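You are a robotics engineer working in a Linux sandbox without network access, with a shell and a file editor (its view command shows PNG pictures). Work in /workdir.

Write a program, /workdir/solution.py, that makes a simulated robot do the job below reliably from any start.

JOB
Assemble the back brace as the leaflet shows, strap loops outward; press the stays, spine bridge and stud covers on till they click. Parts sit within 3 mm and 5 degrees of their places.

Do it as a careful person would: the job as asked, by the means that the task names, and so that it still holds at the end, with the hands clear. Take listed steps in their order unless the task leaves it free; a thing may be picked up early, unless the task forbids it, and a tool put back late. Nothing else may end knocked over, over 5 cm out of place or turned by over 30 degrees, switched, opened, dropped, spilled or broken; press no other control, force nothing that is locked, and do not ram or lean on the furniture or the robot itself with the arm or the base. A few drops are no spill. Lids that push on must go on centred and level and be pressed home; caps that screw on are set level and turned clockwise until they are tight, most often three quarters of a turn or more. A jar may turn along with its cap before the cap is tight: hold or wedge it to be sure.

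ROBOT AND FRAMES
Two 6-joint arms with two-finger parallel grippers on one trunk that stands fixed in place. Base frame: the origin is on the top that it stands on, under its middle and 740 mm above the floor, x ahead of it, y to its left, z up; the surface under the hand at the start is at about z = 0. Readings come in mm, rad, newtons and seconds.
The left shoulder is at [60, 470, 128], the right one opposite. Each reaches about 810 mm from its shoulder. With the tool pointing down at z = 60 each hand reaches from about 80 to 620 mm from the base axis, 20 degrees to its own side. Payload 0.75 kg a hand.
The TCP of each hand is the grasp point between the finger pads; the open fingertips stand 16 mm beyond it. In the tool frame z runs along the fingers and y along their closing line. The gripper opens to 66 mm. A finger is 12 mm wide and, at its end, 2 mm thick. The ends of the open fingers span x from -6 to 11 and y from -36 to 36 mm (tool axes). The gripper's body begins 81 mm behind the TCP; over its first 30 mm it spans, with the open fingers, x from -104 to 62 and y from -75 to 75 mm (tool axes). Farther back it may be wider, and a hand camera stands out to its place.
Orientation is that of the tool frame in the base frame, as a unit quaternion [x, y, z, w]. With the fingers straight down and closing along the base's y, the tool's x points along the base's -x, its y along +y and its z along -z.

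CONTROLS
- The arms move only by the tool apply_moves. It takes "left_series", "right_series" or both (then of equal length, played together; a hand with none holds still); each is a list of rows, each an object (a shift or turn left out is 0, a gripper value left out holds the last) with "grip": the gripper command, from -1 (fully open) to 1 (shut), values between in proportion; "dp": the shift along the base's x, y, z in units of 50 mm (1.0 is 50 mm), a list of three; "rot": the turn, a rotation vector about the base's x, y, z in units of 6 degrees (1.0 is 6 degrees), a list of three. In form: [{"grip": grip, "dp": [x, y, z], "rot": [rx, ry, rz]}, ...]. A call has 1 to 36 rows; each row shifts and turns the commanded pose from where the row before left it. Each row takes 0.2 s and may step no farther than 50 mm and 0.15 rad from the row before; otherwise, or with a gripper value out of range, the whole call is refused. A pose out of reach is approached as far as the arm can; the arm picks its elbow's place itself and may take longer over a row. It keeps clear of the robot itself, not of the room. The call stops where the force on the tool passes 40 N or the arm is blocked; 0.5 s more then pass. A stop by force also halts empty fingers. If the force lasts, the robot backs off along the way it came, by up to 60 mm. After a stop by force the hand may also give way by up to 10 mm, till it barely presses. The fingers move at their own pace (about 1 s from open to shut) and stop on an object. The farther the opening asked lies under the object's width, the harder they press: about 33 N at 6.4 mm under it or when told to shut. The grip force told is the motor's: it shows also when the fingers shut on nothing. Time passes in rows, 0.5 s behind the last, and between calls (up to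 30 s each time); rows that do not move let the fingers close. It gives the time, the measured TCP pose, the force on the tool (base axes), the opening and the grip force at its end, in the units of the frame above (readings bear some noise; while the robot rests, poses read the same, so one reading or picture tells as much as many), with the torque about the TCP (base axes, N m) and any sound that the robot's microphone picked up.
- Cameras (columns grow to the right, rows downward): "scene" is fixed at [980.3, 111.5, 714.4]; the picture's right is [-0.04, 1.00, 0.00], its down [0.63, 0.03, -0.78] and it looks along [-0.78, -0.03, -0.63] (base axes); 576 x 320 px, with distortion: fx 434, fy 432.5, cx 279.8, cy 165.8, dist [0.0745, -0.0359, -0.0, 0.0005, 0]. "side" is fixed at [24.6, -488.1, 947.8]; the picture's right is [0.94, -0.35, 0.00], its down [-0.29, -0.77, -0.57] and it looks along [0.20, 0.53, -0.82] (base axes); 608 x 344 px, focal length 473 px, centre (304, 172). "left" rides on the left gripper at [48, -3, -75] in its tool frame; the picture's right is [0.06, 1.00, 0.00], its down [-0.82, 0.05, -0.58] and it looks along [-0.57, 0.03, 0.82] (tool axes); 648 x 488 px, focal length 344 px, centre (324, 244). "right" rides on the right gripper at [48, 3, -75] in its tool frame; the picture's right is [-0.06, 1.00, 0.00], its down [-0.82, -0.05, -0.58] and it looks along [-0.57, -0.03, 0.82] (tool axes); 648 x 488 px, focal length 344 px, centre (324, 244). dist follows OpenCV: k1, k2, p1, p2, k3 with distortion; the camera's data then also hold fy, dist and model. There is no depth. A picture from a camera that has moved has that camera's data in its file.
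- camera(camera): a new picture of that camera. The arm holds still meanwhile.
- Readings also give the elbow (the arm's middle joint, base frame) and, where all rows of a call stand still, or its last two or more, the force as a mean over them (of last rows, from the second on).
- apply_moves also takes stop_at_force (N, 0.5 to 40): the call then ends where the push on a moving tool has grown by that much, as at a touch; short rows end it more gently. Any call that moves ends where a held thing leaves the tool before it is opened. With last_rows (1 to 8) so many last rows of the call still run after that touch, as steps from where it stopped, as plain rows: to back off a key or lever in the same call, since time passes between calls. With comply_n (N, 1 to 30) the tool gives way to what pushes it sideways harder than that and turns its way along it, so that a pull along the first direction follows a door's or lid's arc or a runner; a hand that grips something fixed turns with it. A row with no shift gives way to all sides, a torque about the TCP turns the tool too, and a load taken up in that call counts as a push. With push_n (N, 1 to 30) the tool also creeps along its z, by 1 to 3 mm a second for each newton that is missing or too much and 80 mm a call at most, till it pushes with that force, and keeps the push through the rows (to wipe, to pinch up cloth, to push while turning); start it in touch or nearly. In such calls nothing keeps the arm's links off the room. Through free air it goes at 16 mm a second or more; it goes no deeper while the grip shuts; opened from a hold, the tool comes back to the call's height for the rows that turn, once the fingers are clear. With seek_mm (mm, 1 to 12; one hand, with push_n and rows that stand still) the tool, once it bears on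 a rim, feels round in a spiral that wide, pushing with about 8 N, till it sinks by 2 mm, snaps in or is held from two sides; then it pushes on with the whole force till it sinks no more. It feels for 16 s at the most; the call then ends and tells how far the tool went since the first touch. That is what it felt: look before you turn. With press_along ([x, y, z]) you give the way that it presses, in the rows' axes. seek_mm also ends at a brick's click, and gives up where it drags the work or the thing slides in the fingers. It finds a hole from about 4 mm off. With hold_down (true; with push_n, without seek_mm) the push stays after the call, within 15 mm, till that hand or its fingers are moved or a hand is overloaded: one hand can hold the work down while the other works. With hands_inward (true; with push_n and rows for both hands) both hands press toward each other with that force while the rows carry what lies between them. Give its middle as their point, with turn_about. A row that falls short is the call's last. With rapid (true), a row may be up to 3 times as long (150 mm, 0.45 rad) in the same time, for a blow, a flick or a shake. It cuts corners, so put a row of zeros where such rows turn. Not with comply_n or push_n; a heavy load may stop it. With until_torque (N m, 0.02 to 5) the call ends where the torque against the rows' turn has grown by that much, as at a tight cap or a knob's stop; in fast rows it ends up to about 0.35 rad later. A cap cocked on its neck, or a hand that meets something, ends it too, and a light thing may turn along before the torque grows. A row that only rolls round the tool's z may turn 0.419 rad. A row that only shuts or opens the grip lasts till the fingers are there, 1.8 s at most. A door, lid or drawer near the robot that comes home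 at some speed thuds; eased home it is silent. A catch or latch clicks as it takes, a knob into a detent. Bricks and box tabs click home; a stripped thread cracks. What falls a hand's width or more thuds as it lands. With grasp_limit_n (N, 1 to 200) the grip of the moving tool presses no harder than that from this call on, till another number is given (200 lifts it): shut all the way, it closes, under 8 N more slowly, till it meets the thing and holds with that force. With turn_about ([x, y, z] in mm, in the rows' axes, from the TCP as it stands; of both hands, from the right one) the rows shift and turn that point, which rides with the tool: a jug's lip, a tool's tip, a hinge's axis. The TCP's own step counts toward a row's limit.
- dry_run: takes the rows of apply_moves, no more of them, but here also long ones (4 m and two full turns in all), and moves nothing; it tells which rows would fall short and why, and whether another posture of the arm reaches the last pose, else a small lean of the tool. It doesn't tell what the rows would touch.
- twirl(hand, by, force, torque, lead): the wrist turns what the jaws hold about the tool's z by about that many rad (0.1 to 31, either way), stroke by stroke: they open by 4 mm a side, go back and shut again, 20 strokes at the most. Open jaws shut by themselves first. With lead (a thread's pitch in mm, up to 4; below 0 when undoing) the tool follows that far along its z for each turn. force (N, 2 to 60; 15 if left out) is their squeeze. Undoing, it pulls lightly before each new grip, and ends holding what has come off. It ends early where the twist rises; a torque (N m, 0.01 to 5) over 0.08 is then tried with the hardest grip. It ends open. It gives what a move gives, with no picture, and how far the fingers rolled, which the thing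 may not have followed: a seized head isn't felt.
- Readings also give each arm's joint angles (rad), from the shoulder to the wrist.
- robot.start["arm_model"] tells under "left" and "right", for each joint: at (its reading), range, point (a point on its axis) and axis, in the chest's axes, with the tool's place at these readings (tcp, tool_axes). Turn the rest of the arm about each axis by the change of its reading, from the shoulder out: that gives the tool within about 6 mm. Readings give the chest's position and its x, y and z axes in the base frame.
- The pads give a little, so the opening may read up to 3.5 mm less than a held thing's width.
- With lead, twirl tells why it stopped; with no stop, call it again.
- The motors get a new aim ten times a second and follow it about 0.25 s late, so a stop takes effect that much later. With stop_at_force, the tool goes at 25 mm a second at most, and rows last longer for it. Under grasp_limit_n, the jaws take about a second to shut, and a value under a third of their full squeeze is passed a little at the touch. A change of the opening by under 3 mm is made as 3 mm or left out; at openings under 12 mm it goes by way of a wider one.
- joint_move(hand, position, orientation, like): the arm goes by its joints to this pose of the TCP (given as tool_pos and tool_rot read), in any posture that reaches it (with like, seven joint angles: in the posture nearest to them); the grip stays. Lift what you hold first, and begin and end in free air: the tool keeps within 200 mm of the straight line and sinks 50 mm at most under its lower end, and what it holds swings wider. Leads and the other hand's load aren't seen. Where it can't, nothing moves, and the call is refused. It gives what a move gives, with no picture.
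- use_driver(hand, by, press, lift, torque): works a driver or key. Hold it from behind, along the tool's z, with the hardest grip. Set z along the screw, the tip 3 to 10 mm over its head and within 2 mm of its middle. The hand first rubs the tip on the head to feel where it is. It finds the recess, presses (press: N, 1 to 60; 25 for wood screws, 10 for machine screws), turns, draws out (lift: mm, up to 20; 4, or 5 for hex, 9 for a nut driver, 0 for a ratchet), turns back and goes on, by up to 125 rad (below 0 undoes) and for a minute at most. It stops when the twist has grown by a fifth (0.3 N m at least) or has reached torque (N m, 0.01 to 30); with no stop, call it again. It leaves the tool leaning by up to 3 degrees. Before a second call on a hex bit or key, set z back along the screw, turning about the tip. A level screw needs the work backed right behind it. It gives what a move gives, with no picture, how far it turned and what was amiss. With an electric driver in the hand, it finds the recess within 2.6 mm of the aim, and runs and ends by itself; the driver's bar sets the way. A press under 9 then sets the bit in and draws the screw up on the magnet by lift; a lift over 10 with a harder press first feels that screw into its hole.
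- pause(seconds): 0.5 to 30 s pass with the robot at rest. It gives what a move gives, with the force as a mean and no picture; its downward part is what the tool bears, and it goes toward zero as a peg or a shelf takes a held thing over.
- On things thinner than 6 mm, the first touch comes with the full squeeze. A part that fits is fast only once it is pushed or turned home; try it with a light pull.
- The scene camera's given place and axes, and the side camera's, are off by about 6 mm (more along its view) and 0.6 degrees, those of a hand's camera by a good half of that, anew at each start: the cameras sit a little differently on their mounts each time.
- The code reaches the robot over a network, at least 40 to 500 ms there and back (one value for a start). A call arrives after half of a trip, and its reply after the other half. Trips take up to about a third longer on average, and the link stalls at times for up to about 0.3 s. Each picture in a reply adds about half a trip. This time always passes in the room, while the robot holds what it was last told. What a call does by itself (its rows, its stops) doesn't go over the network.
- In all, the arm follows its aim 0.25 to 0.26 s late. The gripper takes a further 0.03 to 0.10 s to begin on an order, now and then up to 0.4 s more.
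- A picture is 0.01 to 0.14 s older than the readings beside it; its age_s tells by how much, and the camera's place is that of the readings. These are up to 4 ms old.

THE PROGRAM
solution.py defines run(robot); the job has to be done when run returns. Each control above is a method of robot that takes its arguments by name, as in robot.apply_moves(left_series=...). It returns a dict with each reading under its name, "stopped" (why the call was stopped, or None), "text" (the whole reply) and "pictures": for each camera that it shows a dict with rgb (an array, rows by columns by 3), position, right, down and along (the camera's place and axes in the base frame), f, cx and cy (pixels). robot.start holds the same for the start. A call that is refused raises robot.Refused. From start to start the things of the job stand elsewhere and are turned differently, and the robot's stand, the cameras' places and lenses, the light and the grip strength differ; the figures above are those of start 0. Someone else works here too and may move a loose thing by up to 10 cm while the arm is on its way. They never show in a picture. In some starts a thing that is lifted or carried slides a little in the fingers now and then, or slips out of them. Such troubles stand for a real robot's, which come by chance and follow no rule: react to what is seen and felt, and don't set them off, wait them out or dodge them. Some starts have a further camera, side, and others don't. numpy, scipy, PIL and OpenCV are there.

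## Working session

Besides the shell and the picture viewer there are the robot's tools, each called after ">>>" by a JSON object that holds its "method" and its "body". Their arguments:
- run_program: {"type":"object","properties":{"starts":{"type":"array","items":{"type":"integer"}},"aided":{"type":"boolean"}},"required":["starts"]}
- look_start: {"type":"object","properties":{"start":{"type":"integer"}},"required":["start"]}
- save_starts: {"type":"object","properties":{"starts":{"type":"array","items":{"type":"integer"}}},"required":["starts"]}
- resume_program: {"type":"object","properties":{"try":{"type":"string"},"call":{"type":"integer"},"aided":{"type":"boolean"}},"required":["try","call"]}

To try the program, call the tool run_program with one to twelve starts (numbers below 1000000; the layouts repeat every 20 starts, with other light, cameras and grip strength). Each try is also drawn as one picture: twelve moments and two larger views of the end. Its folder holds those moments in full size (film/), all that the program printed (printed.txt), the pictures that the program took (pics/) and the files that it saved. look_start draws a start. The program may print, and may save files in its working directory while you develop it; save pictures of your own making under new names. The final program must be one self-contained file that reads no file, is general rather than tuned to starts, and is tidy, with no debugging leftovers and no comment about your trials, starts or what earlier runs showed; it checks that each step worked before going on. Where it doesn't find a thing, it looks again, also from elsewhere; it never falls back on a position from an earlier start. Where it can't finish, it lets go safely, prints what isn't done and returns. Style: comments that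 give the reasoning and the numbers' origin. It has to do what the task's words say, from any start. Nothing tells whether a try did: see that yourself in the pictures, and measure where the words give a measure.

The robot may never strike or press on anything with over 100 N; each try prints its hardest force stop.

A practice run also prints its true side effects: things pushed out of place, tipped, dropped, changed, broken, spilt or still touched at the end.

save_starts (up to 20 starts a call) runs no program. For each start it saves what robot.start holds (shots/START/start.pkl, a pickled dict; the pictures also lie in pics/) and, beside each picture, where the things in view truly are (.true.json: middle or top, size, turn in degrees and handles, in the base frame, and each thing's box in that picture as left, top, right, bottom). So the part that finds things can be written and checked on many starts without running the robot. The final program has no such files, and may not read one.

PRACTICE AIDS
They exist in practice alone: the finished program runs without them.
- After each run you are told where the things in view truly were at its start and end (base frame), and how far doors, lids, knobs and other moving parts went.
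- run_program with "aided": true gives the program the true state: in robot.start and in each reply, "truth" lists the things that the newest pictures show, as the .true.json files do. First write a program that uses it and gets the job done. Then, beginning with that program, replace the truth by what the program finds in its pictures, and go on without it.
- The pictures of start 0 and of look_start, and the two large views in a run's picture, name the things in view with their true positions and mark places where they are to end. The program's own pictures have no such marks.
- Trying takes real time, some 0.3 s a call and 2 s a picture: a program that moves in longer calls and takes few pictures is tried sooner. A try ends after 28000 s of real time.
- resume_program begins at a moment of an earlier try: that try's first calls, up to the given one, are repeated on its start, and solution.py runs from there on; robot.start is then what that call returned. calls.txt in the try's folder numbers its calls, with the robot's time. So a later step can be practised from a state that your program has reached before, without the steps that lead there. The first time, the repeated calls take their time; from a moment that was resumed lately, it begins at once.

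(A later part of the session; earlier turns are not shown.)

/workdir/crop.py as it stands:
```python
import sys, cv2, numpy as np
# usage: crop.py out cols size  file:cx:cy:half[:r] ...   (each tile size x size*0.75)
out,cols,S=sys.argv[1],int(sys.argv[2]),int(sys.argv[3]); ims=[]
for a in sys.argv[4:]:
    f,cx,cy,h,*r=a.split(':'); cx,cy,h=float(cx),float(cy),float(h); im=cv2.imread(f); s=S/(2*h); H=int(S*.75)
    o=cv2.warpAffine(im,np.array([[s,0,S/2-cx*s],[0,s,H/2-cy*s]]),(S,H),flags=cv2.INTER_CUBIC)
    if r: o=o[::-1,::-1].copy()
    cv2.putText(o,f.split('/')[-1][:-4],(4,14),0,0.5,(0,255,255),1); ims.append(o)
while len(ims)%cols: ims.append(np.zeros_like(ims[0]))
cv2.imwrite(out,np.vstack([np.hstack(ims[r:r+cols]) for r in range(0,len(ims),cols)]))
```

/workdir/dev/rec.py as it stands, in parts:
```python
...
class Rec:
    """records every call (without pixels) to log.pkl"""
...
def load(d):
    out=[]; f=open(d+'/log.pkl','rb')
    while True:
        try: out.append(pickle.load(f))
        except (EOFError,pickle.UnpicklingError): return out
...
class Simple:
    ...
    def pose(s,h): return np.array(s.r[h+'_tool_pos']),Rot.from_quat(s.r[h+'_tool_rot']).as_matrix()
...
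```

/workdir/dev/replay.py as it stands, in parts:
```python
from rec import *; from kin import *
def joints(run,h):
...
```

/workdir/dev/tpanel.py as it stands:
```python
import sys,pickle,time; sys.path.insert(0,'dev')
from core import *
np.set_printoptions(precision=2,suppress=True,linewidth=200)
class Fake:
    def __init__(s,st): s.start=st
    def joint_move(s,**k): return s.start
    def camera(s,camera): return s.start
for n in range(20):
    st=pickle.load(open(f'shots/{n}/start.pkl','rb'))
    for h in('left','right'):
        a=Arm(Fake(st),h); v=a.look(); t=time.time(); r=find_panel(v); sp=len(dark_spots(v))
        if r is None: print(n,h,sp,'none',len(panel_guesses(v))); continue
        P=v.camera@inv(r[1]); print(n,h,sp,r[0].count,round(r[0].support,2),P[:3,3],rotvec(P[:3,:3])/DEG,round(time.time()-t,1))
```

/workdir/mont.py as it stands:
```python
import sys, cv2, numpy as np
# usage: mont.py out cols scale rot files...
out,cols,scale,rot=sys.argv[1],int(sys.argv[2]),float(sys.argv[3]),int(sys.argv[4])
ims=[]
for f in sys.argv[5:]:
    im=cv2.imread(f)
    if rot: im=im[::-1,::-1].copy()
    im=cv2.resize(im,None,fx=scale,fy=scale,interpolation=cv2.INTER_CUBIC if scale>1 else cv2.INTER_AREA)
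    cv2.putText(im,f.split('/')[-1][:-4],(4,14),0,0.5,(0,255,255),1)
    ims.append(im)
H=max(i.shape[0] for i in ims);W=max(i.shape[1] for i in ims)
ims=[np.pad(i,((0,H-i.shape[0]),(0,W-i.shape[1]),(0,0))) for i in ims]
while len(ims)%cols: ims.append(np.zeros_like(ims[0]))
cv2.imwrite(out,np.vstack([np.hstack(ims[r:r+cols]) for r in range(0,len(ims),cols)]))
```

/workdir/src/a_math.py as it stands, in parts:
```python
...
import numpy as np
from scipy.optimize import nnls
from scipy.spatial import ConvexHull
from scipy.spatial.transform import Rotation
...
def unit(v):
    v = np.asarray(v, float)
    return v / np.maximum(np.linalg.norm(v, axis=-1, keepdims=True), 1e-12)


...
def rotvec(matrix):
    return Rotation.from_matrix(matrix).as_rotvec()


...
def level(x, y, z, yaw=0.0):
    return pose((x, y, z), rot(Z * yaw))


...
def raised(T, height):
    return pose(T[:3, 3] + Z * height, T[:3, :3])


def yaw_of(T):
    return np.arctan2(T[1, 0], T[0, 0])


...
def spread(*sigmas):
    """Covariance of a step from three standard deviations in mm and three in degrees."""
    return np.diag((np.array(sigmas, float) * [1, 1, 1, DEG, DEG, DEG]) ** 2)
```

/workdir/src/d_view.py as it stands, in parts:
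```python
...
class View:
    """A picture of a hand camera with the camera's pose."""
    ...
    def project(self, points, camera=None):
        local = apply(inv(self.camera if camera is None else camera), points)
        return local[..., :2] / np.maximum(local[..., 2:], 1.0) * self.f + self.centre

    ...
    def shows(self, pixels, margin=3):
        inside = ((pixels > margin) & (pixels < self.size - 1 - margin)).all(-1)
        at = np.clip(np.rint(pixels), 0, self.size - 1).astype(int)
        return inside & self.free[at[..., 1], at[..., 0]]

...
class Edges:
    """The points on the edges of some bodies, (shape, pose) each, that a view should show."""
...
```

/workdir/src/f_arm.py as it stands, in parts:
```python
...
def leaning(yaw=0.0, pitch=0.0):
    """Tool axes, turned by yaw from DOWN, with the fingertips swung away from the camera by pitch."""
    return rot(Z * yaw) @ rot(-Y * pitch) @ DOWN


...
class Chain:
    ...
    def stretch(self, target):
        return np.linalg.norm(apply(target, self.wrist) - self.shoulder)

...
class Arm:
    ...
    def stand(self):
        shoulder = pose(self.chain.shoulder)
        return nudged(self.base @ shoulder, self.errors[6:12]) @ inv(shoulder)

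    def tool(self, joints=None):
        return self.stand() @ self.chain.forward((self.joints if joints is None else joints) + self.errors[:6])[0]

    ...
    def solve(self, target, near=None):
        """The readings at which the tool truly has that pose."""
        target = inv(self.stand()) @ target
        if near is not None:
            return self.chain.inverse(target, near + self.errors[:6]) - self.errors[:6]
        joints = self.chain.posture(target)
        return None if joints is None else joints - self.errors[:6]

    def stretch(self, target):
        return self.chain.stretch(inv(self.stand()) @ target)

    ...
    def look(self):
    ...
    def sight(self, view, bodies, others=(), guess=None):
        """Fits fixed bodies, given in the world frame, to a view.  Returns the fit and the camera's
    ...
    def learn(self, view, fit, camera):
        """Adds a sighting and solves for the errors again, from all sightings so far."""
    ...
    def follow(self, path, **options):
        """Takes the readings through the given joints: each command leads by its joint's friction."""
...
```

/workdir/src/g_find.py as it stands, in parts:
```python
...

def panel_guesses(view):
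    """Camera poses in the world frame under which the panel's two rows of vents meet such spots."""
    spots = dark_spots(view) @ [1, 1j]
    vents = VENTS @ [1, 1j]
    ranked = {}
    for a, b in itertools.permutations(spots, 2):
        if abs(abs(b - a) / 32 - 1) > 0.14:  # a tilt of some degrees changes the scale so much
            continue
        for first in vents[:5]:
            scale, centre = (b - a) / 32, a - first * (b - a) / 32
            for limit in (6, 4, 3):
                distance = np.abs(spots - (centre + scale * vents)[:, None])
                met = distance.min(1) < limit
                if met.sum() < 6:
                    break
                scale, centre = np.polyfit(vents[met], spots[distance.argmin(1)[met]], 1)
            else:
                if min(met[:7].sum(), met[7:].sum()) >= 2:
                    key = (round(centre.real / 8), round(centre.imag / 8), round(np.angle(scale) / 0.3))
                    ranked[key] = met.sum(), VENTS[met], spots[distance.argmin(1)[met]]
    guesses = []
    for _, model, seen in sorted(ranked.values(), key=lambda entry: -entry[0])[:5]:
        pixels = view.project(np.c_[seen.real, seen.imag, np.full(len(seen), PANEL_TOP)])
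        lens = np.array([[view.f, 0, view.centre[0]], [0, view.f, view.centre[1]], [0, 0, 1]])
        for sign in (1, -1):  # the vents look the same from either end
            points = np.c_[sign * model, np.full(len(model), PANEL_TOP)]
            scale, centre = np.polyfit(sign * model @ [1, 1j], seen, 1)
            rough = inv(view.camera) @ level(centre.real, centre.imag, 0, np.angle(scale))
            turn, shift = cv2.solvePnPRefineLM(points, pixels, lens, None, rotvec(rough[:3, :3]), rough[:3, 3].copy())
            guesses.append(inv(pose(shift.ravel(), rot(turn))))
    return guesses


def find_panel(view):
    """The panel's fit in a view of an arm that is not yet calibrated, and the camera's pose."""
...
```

```bash
cd /workdir && python - <<'E'
import re
s=open('src/g_find.py').read()
s=s.replace('''def panel_guesses(view):''','''def similarity(model, seen):
    """Factor and origin that take points, given as complex numbers, onto others."""
    centred = model - model.mean()
    factor = np.vdot(centred, seen) / np.vdot(centred, centred)
    return factor, seen.mean() - factor * model.mean()


def panel_guesses(view):''')
s=s.replace("np.polyfit(vents[met], spots[distance.argmin(1)[met]], 1)","similarity(vents[met], spots[distance.argmin(1)[met]])")
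s=s.replace("np.polyfit(sign * model @ [1, 1j], seen, 1)","similarity(sign * model @ [1, 1j], seen)")
open('src/g_find.py','w').write(s)
s=open('src/a_math.py').read().replace("from scipy.optimize import nnls\n","")
open('src/a_math.py','w').write(s)
E
time python dev/tpanel.py; cat dev/models.py
```

```text
0 left 116 220 0.99 [394.42  62.81  -1.82] [ 2.72 -3.14 -1.48] 0.3
0 right 96 178 0.99 [404.59  34.58  -4.6 ] [-4.32 -3.61 -0.25] 0.2
1 left 106 336 1.0 [390.48 -37.81  -1.75] [ 1.42 -0.5   2.6 ] 0.3
1 right 120 201 0.99 [366.11 -63.06 -11.47] [-3.42  1.05  4.74] 0.3
2 left 120 228 1.0 [385.81  73.6  -10.79] [ 4.   -0.64 -0.13] 0.3
2 right 120 194 1.0 [367.4   64.38   7.76] [ 3.64  4.75 -3.11] 0.3
3 left 120 271 0.98 [374.09 112.13  -4.98] [ 1.7   0.33 -2.03] 0.3
3 right 107 258 1.0 [388.57  87.75  -4.14] [-2.64 -0.01 -1.25] 0.3
4 left 102 241 1.0 [383.95 -37.95  -4.23] [ 1.45 -0.24  1.35] 0.3
4 right 120 196 0.97 [386.2  -56.99  -9.3 ] [-3.37 -2.25  1.79] 0.3
5 left 67 none 10
5 right 120 none 10
6 left 108 182 0.98 [382.47 -45.58   1.51] [-0.32  0.23  1.84] 0.3
6 right 119 211 1.0 [389.28 -49.86  -2.66] [-0.97  0.12 -3.82] 0.3
7 left 87 303 0.99 [389.     7.91  -0.9 ] [ 1.09 -1.53  1.02] 0.3
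7 right 111 217 1.0 [389.28  -1.03  -3.52] [-1.37 -0.31 -2.32] 0.3
8 left 120 238 1.0 [381.7   56.73  -4.22] [ 1.53 -2.54 -3.97] 0.4
8 right 101 211 0.99 [400.1   40.68  -8.26] [-3.16 -2.8  -2.11] 0.3
9 left 98 170 0.99 [377.89 -64.98  10.41] [-3.33 -0.7   0.17] 0.3
9 right 116 none 10
10 left 120 301 1.0 [348.42  34.05   8.36] [-4.63  4.45 -5.86] 0.5
10 right 119 196 0.99 [364.89  61.28   4.31] [2.05 3.04 0.04] 0.3
11 left 104 134 0.99 [376.73  -2.65   5.58] [-2.14  1.7   2.36] 0.3
11 right 109 183 0.99 [363.97  13.41   2.34] [1.14 1.14 3.84] 0.3
12 left 120 294 1.0 [367.56  76.32  -8.51] [ 2.83  2.8  -2.67] 0.4
12 right 103 162 0.99 [371.34  70.16  12.54] [ 3.77  2.85 -2.49] 0.3
13 left 120 324 1.0 [391.89  63.75  -3.53] [ 4.34 -3.9  -5.93] 0.5
13 right 103 226 0.99 [392.96  65.32   3.2 ] [-0.01 -2.56 -1.16] 0.3
14 left 85 308 1.0 [381.28  51.18   3.04] [-0.65  0.12  1.54] 0.4
14 right 98 188 0.99 [377.97  47.84  -7.11] [-2.72 -2.14  5.78] 0.3
15 left 90 236 0.99 [377.66 -47.4   -1.06] [ 0.47 -0.1  -1.99] 0.4
15 right 120 314 0.99 [381.02 -45.15   0.54] [ 0.18  0.37 -1.13] 0.4
16 left 112 189 1.0 [377.01 -50.88   2.24] [-1.08  0.72  0.99] 0.3
16 right 120 192 0.99 [382.24 -47.69  -1.59] [-0.84  0.01 -1.07] 0.3
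17 left 114 231 0.99 [381.35 -37.38  -4.01] [ 1.65 -0.45 -1.07] 0.3
17 right 120 240 0.99 [392.25 -59.87  -8.3 ] [-3.09 -1.21 -1.93] 0.3
18 left 120 245 0.99 [385.38  19.32  -5.28] [2.36 0.45 1.79] 0.3
18 right 120 288 0.98 [365.58  14.11   6.1 ] [2.57 2.99 0.78] 0.4
19 left 100 232 0.99 [392.02  56.91  -1.2 ] [ 0.71 -1.27  2.36] 0.3
19 right 96 179 0.99 [389.34  46.96  -5.88] [-2.05 -1.55 -0.87] 0.3
from core import *
P0=dict(pz=3.,hole=2.5,px0=-98.,py0=40.,px1=-82.,py1=112.,px2=80.,py2=112.,pr2=16.,px3=112.,py3=34.,pr=16.,pr0=30.,pr3=30.,sx=60.,sy=90.,sr=3.5,sh=25.,post=3.5,posth=14.,
  cl=73.,cw=18.,ct=4.,chx=60.,chr=4.3,pinx=31.,pinr=2.2,pinh=14.,lw=34.,ll=32.,lz0=0.3,lz1=3.7,lb=6.,lg=6.,
  vl=73.,vw=18.,vh=14.,vb=47.,vhr=4.3,vhx=60.,vrw=18.,vrh=14.,vrt=11.,
  bl=57.,bw=17.6,be=11.5,bf=4.5,bh=10.,bs=4.3,br=6.,
  ur=10.,uh=8.,uhr=3.2,kr=9.,kh=9.,kt=7.2,kh2=11.3,
  sl=84.,ss=64.,sw=7.,st=8.,sb=0.9,stw=3.5,stl=6.)
def panel(p):
    s=Shape(); z=p['pz']
    half=[(p['px0'],-p['py0']),(p['px1'],-p['py1']),(p['px2'],-p['py2']),(p['px3'],-p['py3'])]
    rad=[p['pr0'],p['pr'],p['pr2'],p['pr3']]
    s.rim(rounded(half+[(x,-y) for x,y in half[::-1]],rad+rad[::-1]),z,GREY,crease=BRIGHT)
    for y in(-32,32):
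        for i in range(-3,4): s.rim(circle(p['hole'],16*i,y,12),z,WHITE,hole=True)
    for a in(-1,1):
        for b in(-1,1): s.prism(circle(p['sr'],a*p['sx'],b*p['sy'],16),z,z+p['sh'],EITHER if p.get('studs') else None)
    s.prism(rectangle(-p['post'],p['post'],-p['post'],p['post']),z,z+p['posth'],EITHER if p.get('studs') else None)
    return s.finish()
def carrier(p):
    s=Shape(); s.prism(rectangle(-p['cl'],p['cl'],-p['cw'],p['cw']),0,p['ct'],DARK,crease=BRIGHT)
    for a in(-1,1):
        s.rim(circle(p['chr'],a*p['chx'],0,16),p['ct'],EITHER,crease=BRIGHT,hole=True)
        s.prism(rectangle(*sorted((a*p['ll'],a*(p['ll']-p['lg']))),p['cw'],p['lw']),p['lz0'],p['lz1'],DARK)
    s.prism(rectangle(-p['ll']+p['lg'],p['ll']-p['lg'],p['lw']-p['lb'],p['lw']),p['lz0'],p['lz1'],DARK)
    for a in(-1,0,1):
        s.prism(circle(2.5,a*p['pinx'],0,12),p['ct'],p['pinh']-.1,None); s.rim(circle(p['pinr'],a*p['pinx'],0,12),p['pinh'],BRIGHT)
    return s.finish()
def cover(p):
    s=Shape()
    for a in(-1,1):
        s.prism(rectangle(*sorted((a*p['vb'],a*p['vl'])),-p['vw'],p['vw']),0,p['vh'],PURPLE)
        s.rim(circle(p['vhr'],a*p['vhx'],0,16),p['vh'],BRIGHT,hole=True)
    s.prism(rectangle(-p['vb'],p['vb'],-p['vrw'],p['vrw']),p['vrt'],p['vrh'],PURPLE)
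    return s.finish()
def bridge(p):
    s=Shape(); half=[(-p['bl'],-p['be']),(-p['bf'],-p['bw']),(p['bf'],-p['bw']),(p['bl'],-p['be'])]; rad=[p['br'],0,0,p['br']]
    s.prism(rounded(half+[(x,-y) for x,y in half[::-1]],rad*2),0,p['bh'],PURPLE)
    s.rim(rectangle(-p['bs'],p['bs'],-p['bs'],p['bs']),p['bh'],BRIGHT,hole=True)
    return s.finish()
def pulley(p):
    s=Shape(); s.prism(circle(p['ur'],corners=32),0,p['uh'],ORANGE,crease=BRIGHT,upright=False); s.rim(circle(p['uhr'],corners=16),p['uh'],BRIGHT,hole=True); return s.finish()
def cap(p):
    s=Shape(); s.loft([(0,circle(p['kr'],corners=32)),(p['kh'],circle(p['kr'],corners=32)),(p['kh2'],circle(p['kt'],corners=32))],DARK,crease=BRIGHT); return s.finish()
def stay(p,l):
    s=Shape(); b=p['sb']; r=lambda i: rectangle(-l+i,l-i,-p['sw']+i,p['sw']-i)
    s.loft([(0,r(b)),(b,r(0)),(p['st']-b,r(0)),(p['st'],r(b))],WHITE); return s.finish()
BUILD=dict(panel=panel,carrier=carrier,cover=cover,bridge=bridge,pulley=pulley,cap=cap,long=lambda p:stay(p,p['sl']),short=lambda p:stay(p,p['ss']))
real	0m16.206s
user	0m31.539s
sys	0m0.403s
```

View /workdir/start0/pics/000_scene.png

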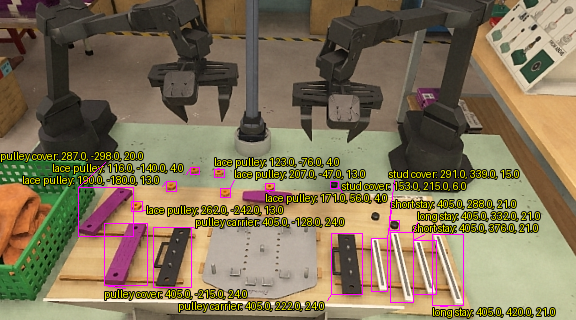

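```bash
cd /workdir && python mont.py /tmp/m.png 3 0.8 0 shots/5/pics/000_left.png shots/5/pics/000_right.png shots/9/pics/000_right.png; python - <<'E'
import sys,pickle; sys.path.insert(0,'dev')
from core import *
np.set_printoptions(precision=2,suppress=True,linewidth=200)
class Fake:
    def __init__(s,st): s.start=st
    def joint_move(s,**k): return s.start
    def camera(s,camera): return s.start
for n,h in((5,'left'),(5,'right'),(9,'right')):
    st=pickle.load(open(f'shots/{n}/start.pkl','rb'))
    a=Arm(Fake(st),h); v=a.look()
    for c in panel_guesses(v):
        P=v.camera@inv(c)
        fit,cam=a.sight(v,[(PANEL,np.eye(4))],guess=(c,spread(1,1,4,1.5,1.5,1)))
        print(n,h,P[:3,3],rotvec(P[:3,:3])/DEG,fit.count,fit.seen,round(fit.support,2))
E
```

```text
5 left [406.47 315.03  25.4 ] [-0.68  4.07 -1.78] 243 82 0.34
5 left [406.47 315.03  25.4 ] [  6.32   1.05 178.11] 236 76 0.32
5 left [389.47 318.19  32.08] [ 1.65  5.82 -2.82] 221 69 0.31
5 left [389.47 318.19  32.08] [  9.    -2.56 176.94] 219 70 0.32
5 left [412.11 287.45  16.24] [  1.75  -0.17 133.9 ] 230 40 0.17
5 left [412.11 287.45  16.24] [  0.14   1.42 -46.09] 252 45 0.18
5 left [423.68 305.53   8.92] [-8.14  7.59 -4.59] 291 74 0.25
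5 left [423.68 305.53   8.92] [ 11.6   12.46 174.59] 284 75 0.26
5 left [415.55 321.05  38.49] [  0.98  -6.96 177.62] 232 66 0.28
5 left [415.55 321.05  38.49] [ 4.49  0.63 -2.24] 239 63 0.26
5 right [ 419.1  -281.13  -11.53] [-1.59  2.19  0.8 ] 230 45 0.2
5 right [ 419.1  -281.13  -11.53] [  -3.43   -2.49 -179.15] 238 44 0.18
5 right [ 402.43 -283.52   -7.88] [-2.7   0.73  0.28] 220 48 0.22
5 right [ 402.43 -283.52   -7.88] [  -1.14   -4.23 -179.67] 227 43 0.19
5 right [ 385.5  -288.26   -1.23] [-4.27  1.01  0.4 ] 199 42 0.21
5 right [ 385.5  -288.26   -1.23] [  -1.58   -6.68 -179.47] 210 45 0.21
5 right [ 521.27 -416.72   16.75] [ 3.62  3.01 90.34] 369 71 0.19
5 right [ 521.27 -416.72   16.75] [ -3.01   3.62 -89.57] 342 78 0.23
5 right [ 526.23 -447.88   10.43] [ 1.32  2.89 90.22] 375 80 0.21
5 right [ 526.23 -447.88   10.43] [ -2.89   1.32 -89.74] 385 79 0.21
9 right [ 420.74 -468.83    9.22] [ 4.26 -4.07  6.71] 247 74 0.3
9 right [ 420.74 -468.83    9.22] [   6.15    6.45 -173.07] 245 74 0.3
9 right [ 427.59 -457.94   23.18] [ 6.76 -0.59  2.97] 245 74 0.3
9 right [ 427.59 -457.94   23.18] [   0.92   10.44 -176.72] 239 67 0.28
9 right [ 411.62 -458.76   22.97] [ 6.76 -0.59  2.97] 237 71 0.3
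9 right [ 411.62 -458.76   22.97] [   0.92   10.44 -176.72] 239 70 0.29
9 right [ 397.72 -461.33   -1.66] [ -1.53   6.38 104.17] 185 53 0.29
9 right [ 397.72 -461.33   -1.66] [ -5.96  -1.43 -75.67] 184 51 0.28
9 right [ 401.68 -476.78   -0.42] [ -1.53   6.38 104.17] 173 49 0.28
9 right [ 401.68 -476.78   -0.42] [ -5.96  -1.43 -75.67] 227 72 0.32
```

View /tmp/m.png

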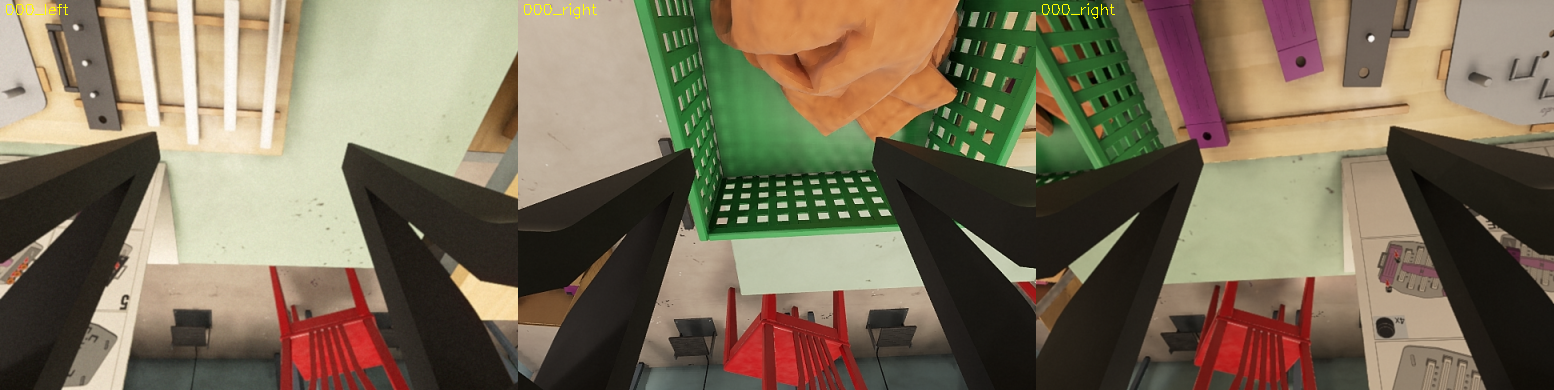

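```bash
cd /workdir && cat > solution.py <<'E'
import sys,pickle; sys.path.insert(0,'/workdir/dev')
from core import *
from rec import Rec
np.set_printoptions(precision=2,suppress=True,linewidth=200)
def keep(v): return dict(rgb=v.rgb,hand=v.arm.hand,joints=v.joints,opening=v.opening,f=v.f,cx=v.centre[0]+.5,cy=v.centre[1]+.5,camera=v.arm.camera(v.joints)[0],free=np.packbits(v.free))
def run(robot):
    robot=Rec(robot)
    arms=[Arm(robot,h) for h in('left','right')]
    views=[]
    def go(a,T):
        q=a.solve(T)
        if q is None: print('unreachable',a.hand,T[:3,3]); return False
        return a.follow([q],rest=2)
    def park(a): go(a,a.base@pose((230,a.side*400,260),leaning(-a.side*20*DEG)))
    def sight(a,v):
        fit,cam=a.sight(v,[(PANEL,np.eye(4))])
        d=gap(cam,v.camera)
        ok=fit.seen>60 and fit.support>0.6
        print(a.hand,len(views),fit.count,round(fit.support,2),d[:3],d[3:]/DEG,ok)
        if ok: a.learn(v,fit,cam)
    for a in arms: park(a)
    for a in arms:
        go(a,pose((340,a.side*40,240),leaning(0)))
        v=a.look(); fit,cam=find_panel(v); P=v.camera@inv(cam)
        a.base=inv(level(P[0,3],P[1,3],0,yaw_of(P))); a.learn(v,fit,cam); views.append(v)
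        for yaw,pitch,dist,(x,y) in ((-40,10,250,(0,0)),(-100,-5,200,(0,0)),(-150,-15,200,(0,0)),(-70,25,230,(0,0)),(30,-15,190,(0,0)),(60,-5,200,(-20,0)),(0,0,170,(0,60)),(-20,-15,170,(0,-60))):
            R=leaning(a.side*yaw*DEG,pitch*DEG)
            # the camera looks 15 degrees off the tool's axis at the point
            eye=np.array([x,a.side*y,PANEL_TOP])-R@unit([-0.25,0,1])*dist
            T=pose(eye-R@a.finger_mount[:3,3],R)
            if go(a,T): v=a.look(); sight(a,v); views.append(v)
        go(a,raised(a.tool(),80))
        for y in (130,250,370,480):
            if go(a,a.base@pose((280,a.side*(y+(40 if a.side>0 else -40)),235),leaning(-a.side*90*DEG))): v=a.look(); sight(a,v); views.append(v)
        park(a)
        print(a.errors[:6]/DEG,a.errors[6:9],a.errors[9:12]/DEG,a.errors[12:15],a.errors[15:]/DEG)
        print(np.sqrt(np.diag(a.covariance))[:6]/DEG)
    robot.camera(camera='scene')
    pickle.dump(dict(views=[keep(v) for v in views],stands=[a.stand() for a in arms]),open('views.pkl','wb'))
E
rm -f /tmp/views.pkl /tmp/views2.pkl
```

```text
(no output)
```

>>> {"method": "run_program", "body": {"starts": [0], "aided": true}}

```text
start 0: the program crashed; ended at 9 s after 5 calls; force stops 0; side effects: none; picture: runs/013_start0/film.png
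truly, at the start (base frame, mm): pulley carrier middle [405.0, -128.0, 24.0], turned -90.0 degrees; lace pulley middle [171.0, 56.0, 4.0], turned 90.0 degrees; lace pulley middle [262.0, -242.0, 13.0], turned -96.0 degrees; lace pulley middle [116.0, -140.0, 4.0], turned -172.0 degrees; pulley cover middle [405.0, -215.0, 24.0], turned -90.0 degrees; pulley carrier middle [405.0, 222.0, 24.0], turned -90.0 degrees; lace pulley middle [190.0, -180.0, 13.0], turned 22.0 degrees; lace pulley middle [207.0, -47.0, 13.0], turned 158.0 degrees; lace pulley middle [123.0, -76.0, 4.0], turned -83.0 degrees; pulley cover middle [287.0, -298.0, 20.0], turned -103.0 degrees; short stay middle [405.0, 376.0, 21.0], turned -90.0 degrees; long stay middle [405.0, 420.0, 21.0], turned -90.0 degrees; long stay middle [405.0, 332.0, 21.0], turned -90.0 degrees; short stay middle [405.0, 288.0, 21.0], turned -90.0 degrees; stud cover middle [153.0, 215.0, 6.0], turned 79.0 degrees; stud cover middle [291.0, 339.0, 15.0], turned -84.0 degrees
truly, at the end (base frame, mm): pulley carrier middle [405.0, -128.0, 24.0], turned -90.0 degrees; lace pulley middle [171.0, 56.0, 4.0], turned 90.0 degrees; lace pulley middle [262.0, -242.0, 13.0], turned -96.0 degrees; lace pulley middle [116.0, -140.0, 4.0], turned -172.0 degrees; pulley cover middle [405.0, -215.0, 24.0], turned -90.0 degrees; pulley carrier middle [405.0, 222.0, 24.0], turned -90.0 degrees; lace pulley middle [190.0, -180.0, 13.0], turned 22.0 degrees; lace pulley middle [207.0, -47.0, 13.0], turned 158.0 degrees; lace pulley middle [123.0, -76.0, 4.0], turned -83.0 degrees; pulley cover middle [287.0, -298.0, 20.0], turned -103.0 degrees; short stay middle [405.0, 376.0, 21.0], turned -90.0 degrees; long stay middle [405.0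, 420.0, 21.0], turned -90.0 degrees; long stay middle [405.0, 332.0, 21.0], turned -90.0 degrees; short stay middle [405.0, 288.0, 21.0], turned -90.0 degrees; stud cover middle [153.0, 215.0, 6.0], turned 79.0 degrees; stud cover middle [291.0, 339.0, 15.0], turned -84.0 degrees
unreachable left [340.  40. 240.]
Traceback (most recent call last):
  File "solution.py", line 24, in run
    v=a.look(); fit,cam=find_panel(v); P=v.camera@inv(cam)
                ^^^^^^^
TypeError: cannot unpack non-iterable NoneType object
```

```bash
cd /workdir && sed -i 's/go(a,pose((340,a.side\*40,240),leaning(0)))/go(a,pose((340,a.side*100,215),leaning(-a.side*55*DEG,5*DEG)))/' solution.py && sed -i 's/((-40,10,250,(0,0)),(-100,-5,200,(0,0)),(-150,-15,200,(0,0)),(-70,25,230,(0,0)),(30,-15,190,(0,0)),(60,-5,200,(-20,0)),(0,0,170,(0,60)),(-20,-15,170,(0,-60)))/((-40,15,250,(0,0)),(-100,5,200,(0,20)),(-140,-5,190,(0,30)),(-70,30,230,(0,0)),(20,0,190,(0,30)),(60,-10,190,(-20,30)),(0,-15,170,(0,70)),(-50,5,170,(0,-40)))/' solution.py && python - <<'E'
import sys,pickle; sys.path.insert(0,'/workdir/dev')
from core import *
class Fake:
    def __init__(s,st): s.start=st
    def joint_move(s,**k): return s.start
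    def camera(s,camera): return s.start
st=pickle.load(open(f'/workdir/shots/0/start.pkl','rb'))
a=Arm(Fake(st),'left')
print(a.chain.range, a.chain.shoulder)
print(a.stretch(pose((340,a.side*100,215),leaning(-a.side*55*DEG,5*DEG))))
for py in(-97,-53,47):
  a.base=inv(level(380,py,0))
  r=[]
  for yaw,pitch,dist,(x,y) in ((-40,15,250,(0,0)),(-100,5,200,(0,20)),(-140,-5,190,(0,30)),(-70,30,230,(0,0)),(20,0,190,(0,30)),(60,-10,190,(-20,30)),(0,-15,170,(0,70)),(-50,5,170,(0,-40))):
            R=leaning(a.side*yaw*DEG,pitch*DEG)
            eye=np.array([x,a.side*y,PANEL_TOP])-R@unit([-0.25,0,1])*dist
            T=pose(eye-R@a.finger_mount[:3,3],R); r.append((int(a.stretch(T)),int(T[2,3])))
  print(py,r)
E
```

```text
[[-3.05433  3.05433]
 [-1.81514  1.22173]
 [ 0.03491  3.10669]
 [-3.05433  3.05433]
 [-1.8326   2.19911]
 [-3.05433  3.05433]] [ 60.2 470.1 128. ]
530.3532055049059
-97 [(597, 172), (644, 132), (661, 123), (504, 137), (652, 124), (618, 122), (656, 100), (687, 104)]
-53 [(561, 172), (610, 132), (624, 123), (471, 137), (617, 124), (583, 122), (624, 100), (649, 104)]
47 [(484, 172), (536, 132), (546, 123), (402, 137), (540, 124), (511, 122), (556, 100), (568, 104)]
```

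```bash
cd /workdir && cat > solution.py <<'E'
import sys,pickle,copy; sys.path.insert(0,'/workdir/dev')
from core import *
from rec import Rec
np.set_printoptions(precision=2,suppress=True,linewidth=200)
def keep(v): return dict(rgb=v.rgb,hand=v.arm.hand,joints=v.joints,opening=v.opening,f=v.f,cx=v.centre[0]+.5,cy=v.centre[1]+.5,camera=v.arm.camera(v.joints)[0],free=np.packbits(v.free))
def best_view(a,like,random):
    best=(0,None); found=0
    for _ in range(3000):
        R=leaning(a.side*random.uniform(-170,60)*DEG,random.uniform(-20,35)*DEG)@rot(X*random.uniform(-25,25)*DEG)
        eye=np.r_[random.uniform(-50,30),a.side*random.uniform(-20,80),PANEL_TOP]-R@unit([-0.25,0,1])*random.uniform(160,260)
        T=pose(eye-R@a.finger_mount[:3,3],R)
        if T[2,3]<95 or T[0,3]>20: continue
        q=a.solve(T)
        if q is None: continue
        cam,rates=a.camera(q)
        e=Edges(like,[(PANEL,np.eye(4))],camera=cam)
        if len(e)<150: continue
        J=e.rates(like,cam[:3,3],cam); info=J.T@J/Fit.NOISE**2/2
        info=np.linalg.solve(np.eye(6)+info@a.UNEXPLAINED,info)
        gain=np.linalg.slogdet(np.eye(6)+info@rates@a.covariance@rates.T)[1]
        if gain>best[0]: best=gain,T
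        found+=1
        if found>60: break
    return best
def run(robot):
    robot=Rec(robot)
    arms=[Arm(robot,h) for h in('left','right')]
    views=[]; random=np.random.default_rng(1)
    def go(a,T):
        q=a.solve(T)
        if q is None: print('unreachable',a.hand,T[:3,3]); return False
        return a.follow([q],rest=2)
    def park(a): go(a,a.base@pose((230,a.side*400,260),leaning(-a.side*20*DEG)))
    def sight(a,v):
        fit,cam=a.sight(v,[(PANEL,np.eye(4))])
        d=gap(cam,v.camera)
        ok=fit.seen>60 and fit.support>0.6
        print(a.hand[0],fit.count,round(fit.support,2),d[:3],d[3:]/DEG,ok)
        if ok: a.learn(v,fit,cam)
    for a in arms: park(a)
    for a in arms:
        go(a,pose((340,a.side*100,215),leaning(-a.side*55*DEG,5*DEG)))
        v=a.look(); fit,cam=find_panel(v); P=v.camera@inv(cam)
        a.base=inv(level(P[0,3],P[1,3],0,yaw_of(P))); a.learn(v,fit,cam); views.append(v)
        for k in range(7):
            gain,T=best_view(a,v,random); print(round(gain,1),end=' ')
            if go(a,T): v=a.look(); sight(a,v); views.append(v)
        go(a,a.base@pose((280,a.side*170,235),leaning(-a.side*90*DEG)))
        for y in (130,250,370,480):
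            if go(a,a.base@pose((280,a.side*(y+(40 if a.side>0 else -40)),235 if y>200 else 200),leaning(-a.side*90*DEG))): v=a.look(); sight(a,v); views.append(v)
        park(a)
        print(a.errors[:6]/DEG,np.sqrt(np.diag(a.covariance))[:6]/DEG)
    robot.camera(camera='scene')
    pickle.dump(dict(views=[keep(v) for v in views],stands=[a.stand() for a in arms]),open('views.pkl','wb'))
E
```

```text
(no output)
```

>>> {"method": "run_program", "body": {"starts": [0], "aided": true}}

```text
start 0: the program ran to its end; ended at 135 s after 57 calls; force stops 0; side effects: none; picture: runs/014_start0/film.png
truly, at the start (base frame, mm): pulley carrier middle [405.0, -128.0, 24.0], turned -90.0 degrees; lace pulley middle [171.0, 56.0, 4.0], turned 90.0 degrees; lace pulley middle [262.0, -242.0, 13.0], turned -96.0 degrees; lace pulley middle [116.0, -140.0, 4.0], turned -172.0 degrees; pulley cover middle [405.0, -215.0, 24.0], turned -90.0 degrees; pulley carrier middle [405.0, 222.0, 24.0], turned -90.0 degrees; lace pulley middle [190.0, -180.0, 13.0], turned 22.0 degrees; lace pulley middle [207.0, -47.0, 13.0], turned 158.0 degrees; lace pulley middle [123.0, -76.0, 4.0], turned -83.0 degrees; pulley cover middle [287.0, -298.0, 20.0], turned -103.0 degrees; short stay middle [405.0, 376.0, 21.0], turned -90.0 degrees; long stay middle [405.0, 420.0, 21.0], turned -90.0 degrees; long stay middle [405.0, 332.0, 21.0], turned -90.0 degrees; short stay middle [405.0, 288.0, 21.0], turned -90.0 degrees; stud cover middle [153.0, 215.0, 6.0], turned 79.0 degrees; stud cover middle [291.0, 339.0, 15.0], turned -84.0 degrees
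truly, at the end (base frame, mm): pulley carrier middle [405.0, -128.0, 24.0], turned -90.0 degrees; lace pulley middle [171.0, 56.0, 4.0], turned 90.0 degrees; lace pulley middle [262.0, -242.0, 13.0], turned -96.0 degrees; lace pulley middle [116.0, -140.0, 4.0], turned -172.0 degrees; pulley cover middle [405.0, -215.0, 24.0], turned -90.0 degrees; pulley carrier middle [405.0, 222.0, 24.0], turned -90.0 degrees; lace pulley middle [190.0, -180.0, 13.0], turned 22.0 degrees; lace pulley middle [207.0, -47.0, 13.0], turned 158.0 degrees; lace pulley middle [123.0, -76.0, 4.0], turned -83.0 degrees; pulley cover middle [287.0, -298.0, 20.0], turned -103.0 degrees; short stay middle [405.0, 376.0, 21.0], turned -90.0 degrees; long stay middle [405.0, 420.0, 21.0], turned -90.0 degrees; long stay middle [405.0, 332.0, 21.0], turned -90.0 degrees; short stay middle [405.0, 288.0, 21.0], turned -90.0 degrees; stud cover middle [153.0, 215.0, 6.0], turned 79.0 degrees; stud cover middle [291.0, 339.0, 15.0], turned -84.0 degrees
24.2 l 383 0.99 [0.67 1.48 0.76] [-0.54 -0.59 -0.05] True
11.5 l 367 0.99 [ 0.95 -0.36  0.66] [-0.04  0.01  0.03] True
5.4 l 373 0.98 [-0.32  0.1   0.12] [-0.1  -0.01  0.02] True
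5.1 l 384 0.94 [ 0.28  0.14 -0.24] [0.02 0.03 0.06] True
3.3 l 379 0.98 [0.02 0.1  0.1 ] [-0.01  0.01  0.05] True
2.5 l 279 1.0 [-0.    0.11 -0.11] [-0.01  0.02  0.02] True
2.2 l 372 0.99 [0.23 0.05 0.04] [0. 0. 0.] True
l 169 1.0 [ 0.03 -0.01  0.09] [-0.04 -0.01  0.03] True
l 246 0.99 [-0.22  0.34  0.06] [-0.04  0.    0.04] True
l 278 1.0 [-0.12  0.25  0.03] [-0.04 -0.05  0.03] True
l 268 0.98 [-0.06  0.28 -0.05] [ 0.01 -0.03  0.03] True
[ 0.    0.15 -0.11  4.03  0.65  0.56] [0.1  0.09 0.07 0.03 0.05 0.19]
23.9 r 361 0.99 [-0.82  1.75  1.74] [ 0.14 -0.48  0.05] True
11.7 r 427 0.99 [1.29 2.07 0.54] [-0.09  0.23  0.15] True
5.5 r 371 0.99 [-0.15  0.15  0.06] [-0.07 -0.04  0.04] True
5.0 r 324 0.97 [ 0.24 -0.78 -0.15] [0.01 0.   0.02] True
3.4 r 248 1.0 [0.19 0.74 0.26] [-0.06 -0.01 -0.05] True
2.4 r 401 0.99 [-0.02  0.08 -0.03] [-0.   -0.01 -0.03] True
2.2 r 384 0.99 [-0.22 -0.13  0.  ] [-0.03  0.02  0.02] True
r 202 1.0 [-0.12 -0.44  0.1 ] [ 0.01  0.03 -0.02] True
r 245 0.99 [-0.27 -0.3   0.  ] [0.03 0.02 0.  ] True
r 267 0.99 [-0.2  -0.27 -0.04] [ 0.07 -0.01  0.01] True
r 266 0.98 [-0.03 -0.33 -0.04] [ 0.01 -0.03 -0.01] True
[-0.   -0.19 -0.14  5.32 -1.13 -0.36] [0.1  0.14 0.11 0.03 0.05 0.19]
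```

```bash
cd /workdir && cat >> dev/core.py <<'E'
import pickle
def loadviews(d):
    D=pickle.load(open(f'/workdir/runs/{d}/views.pkl','rb')); out=[]
    for j in D['views']:
        v=View(j,j['camera']); v.free=np.unpackbits(j['free']).reshape(v.free.shape).astype(bool); v.hand=j['hand']; v.joints=j['joints']; v.opening=j['opening']; out.append(v)
    return out,D
def topdown(views,z,x0=-380,x1=200,y0=-620,y1=620,s=1.0):
    """rows: x from far to near; columns: y from left to right (robot's view)"""
    xs=np.arange(x1,x0,-s); ys=np.arange(y1,y0,-s)
    P=np.stack([*np.meshgrid(xs,ys,indexing='ij'),np.full((len(xs),len(ys)),float(z))],-1)
    best=np.zeros(P.shape[:2]); im=np.zeros(P.shape,np.uint8)
    for v in views:
        px=v.project(P); d=P-v.camera[:3,3]; r=np.linalg.norm(d,axis=-1)
        w=v.shows(px)*(d@v.camera[:3,2]>20)*(-d[...,2]/r)**3
        c=cv2.remap(v.rgb,px.astype(np.float32),None,cv2.INTER_LINEAR)
        m=w>best; im[m]=c[m]; best[m]=w[m]
    return im[:,:,::-1].copy()
E
python - <<'E'
import sys; sys.path.insert(0,'/workdir/dev')
from core import *
vs,D=loadviews('014_start0')
cv2.imwrite('/tmp/m.png',topdown(vs[8:12]+vs[20:24],9))
E
```

```text
(no output)
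```

View /tmp/m.png

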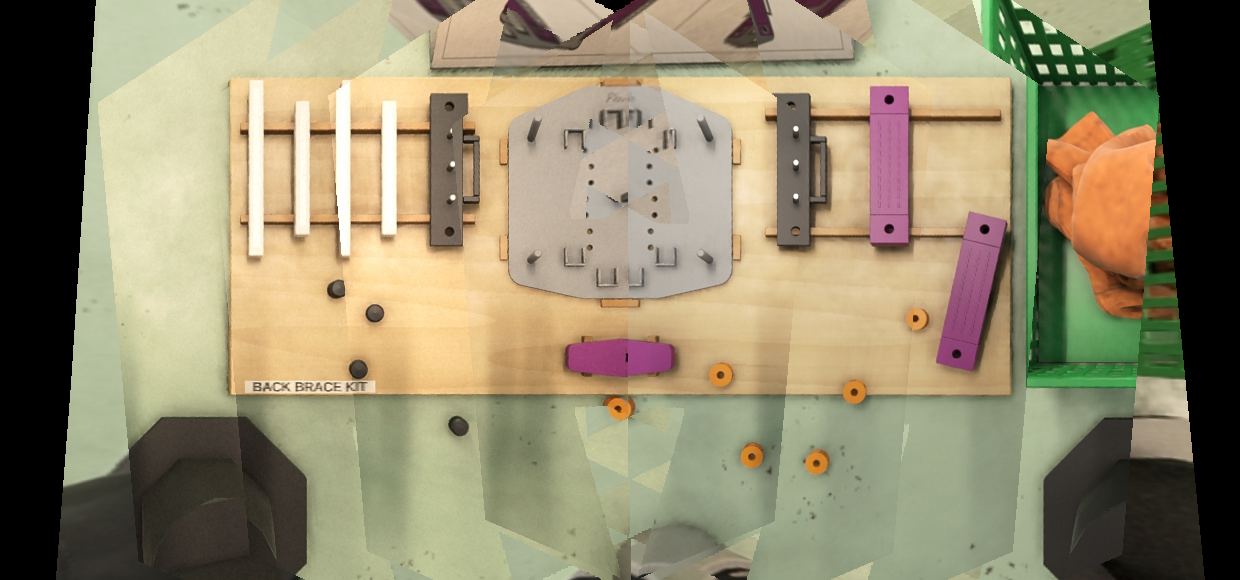

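```bash
cd /workdir && head -5 runs/014_start0/calls.txt | cut -c1-200; tail -2 runs/014_start0/calls.txt | cut -c1-200; cat >> dev/rec.py <<'E'
class _P(pickle.Pickler):
    def persistent_id(s,o):
        if isinstance(o,Rec): return 'robot'
        if o is Rec.shapes.get(id(o),(None,))[0] and o is not None: return Rec.shapes[id(o)][1]
Rec.shapes={}
def checkpoint(robot,name,state):
    with open(f'ck_{robot.n:04d}_{name}.pkl','wb') as f: _P(f).dump(state)
def restore(robot,path,names={}):
    class U(pickle.Unpickler):
        def persistent_load(s,p): return robot if p=='robot' else names[p]
    robot.n=int(path.split('ck_')[1][:4])
    return U(open(path,'rb')).load()
E
python - <<'E'
s=open('/workdir/solution.py').read()
s=s.replace("from rec import Rec","from rec import *")
s=s.replace("    robot.camera(camera='scene')\n","    checkpoint(robot,'cal',arms)\n")
s=s.replace("def run(robot)","def run(robot)").replace("from rec import *","from rec import Rec,checkpoint")
s=s.replace("        print(a.hand[0],fit.count","        if not ok: print(a.hand[0],fit.count").replace("print(round(gain,1),end=' ')","pass")
open('/workdir/solution.py','w').write(s); open('/workdir/dev/exp_survey.py','w').write(s)
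E
python crop.py /tmp/m.png 3 480 2>&1 | head -3; ls runs/014_start0/pics | head -30 | tr '\n' ' '; python mont.py /tmp/m.png 2 1.0 0 runs/014_start0/pics/00[3-6]*left.png
```

```text
1 1.0 s joint_move
2 2.1 s joint_move
3 4.8 s apply_moves
4 8.2 s apply_moves
5 11.6 s apply_moves
56 134.6 s apply_moves
57 134.9 s camera
Traceback (most recent call last):
  File "/workdir/crop.py", line 10, in <module>
    cv2.imwrite(out,np.vstack([np.hstack(ims[r:r+cols]) for r in range(0,len(ims),cols)]))
000_left.json 000_left.png 000_right.json 000_right.png 000_scene.json 000_scene.png 000_side.json 000_side.png 007_left.json 007_left.png 010_left.json 010_left.png 013_left.json 013_left.png 016_left.json 016_left.png 018_left.json 018_left.png 021_left.json 021_left.png 024_left.json 024_left.png 026_left.json 026_left.png 030_left.json 030_left.png 032_left.json 032_left.png 035_left.json 035_left.png [ WARN:0@0.008] global loadsave.cpp:275 findDecoder imread_('runs/014_start0/pics/00[3-6]*left.png'): can't open/read file: check file path/integrity
Traceback (most recent call last):
  File "/workdir/mont.py", line 8, in <module>
    im=cv2.resize(im,None,fx=scale,fy=scale,interpolation=cv2.INTER_CUBIC if scale>1 else cv2.INTER_AREA)
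cv2.error: OpenCV(4.12.0) /io/opencv/modules/imgproc/src/resize.cpp:4208: error: (-215:Assertion failed) !ssize.empty() in function 'resize'
```

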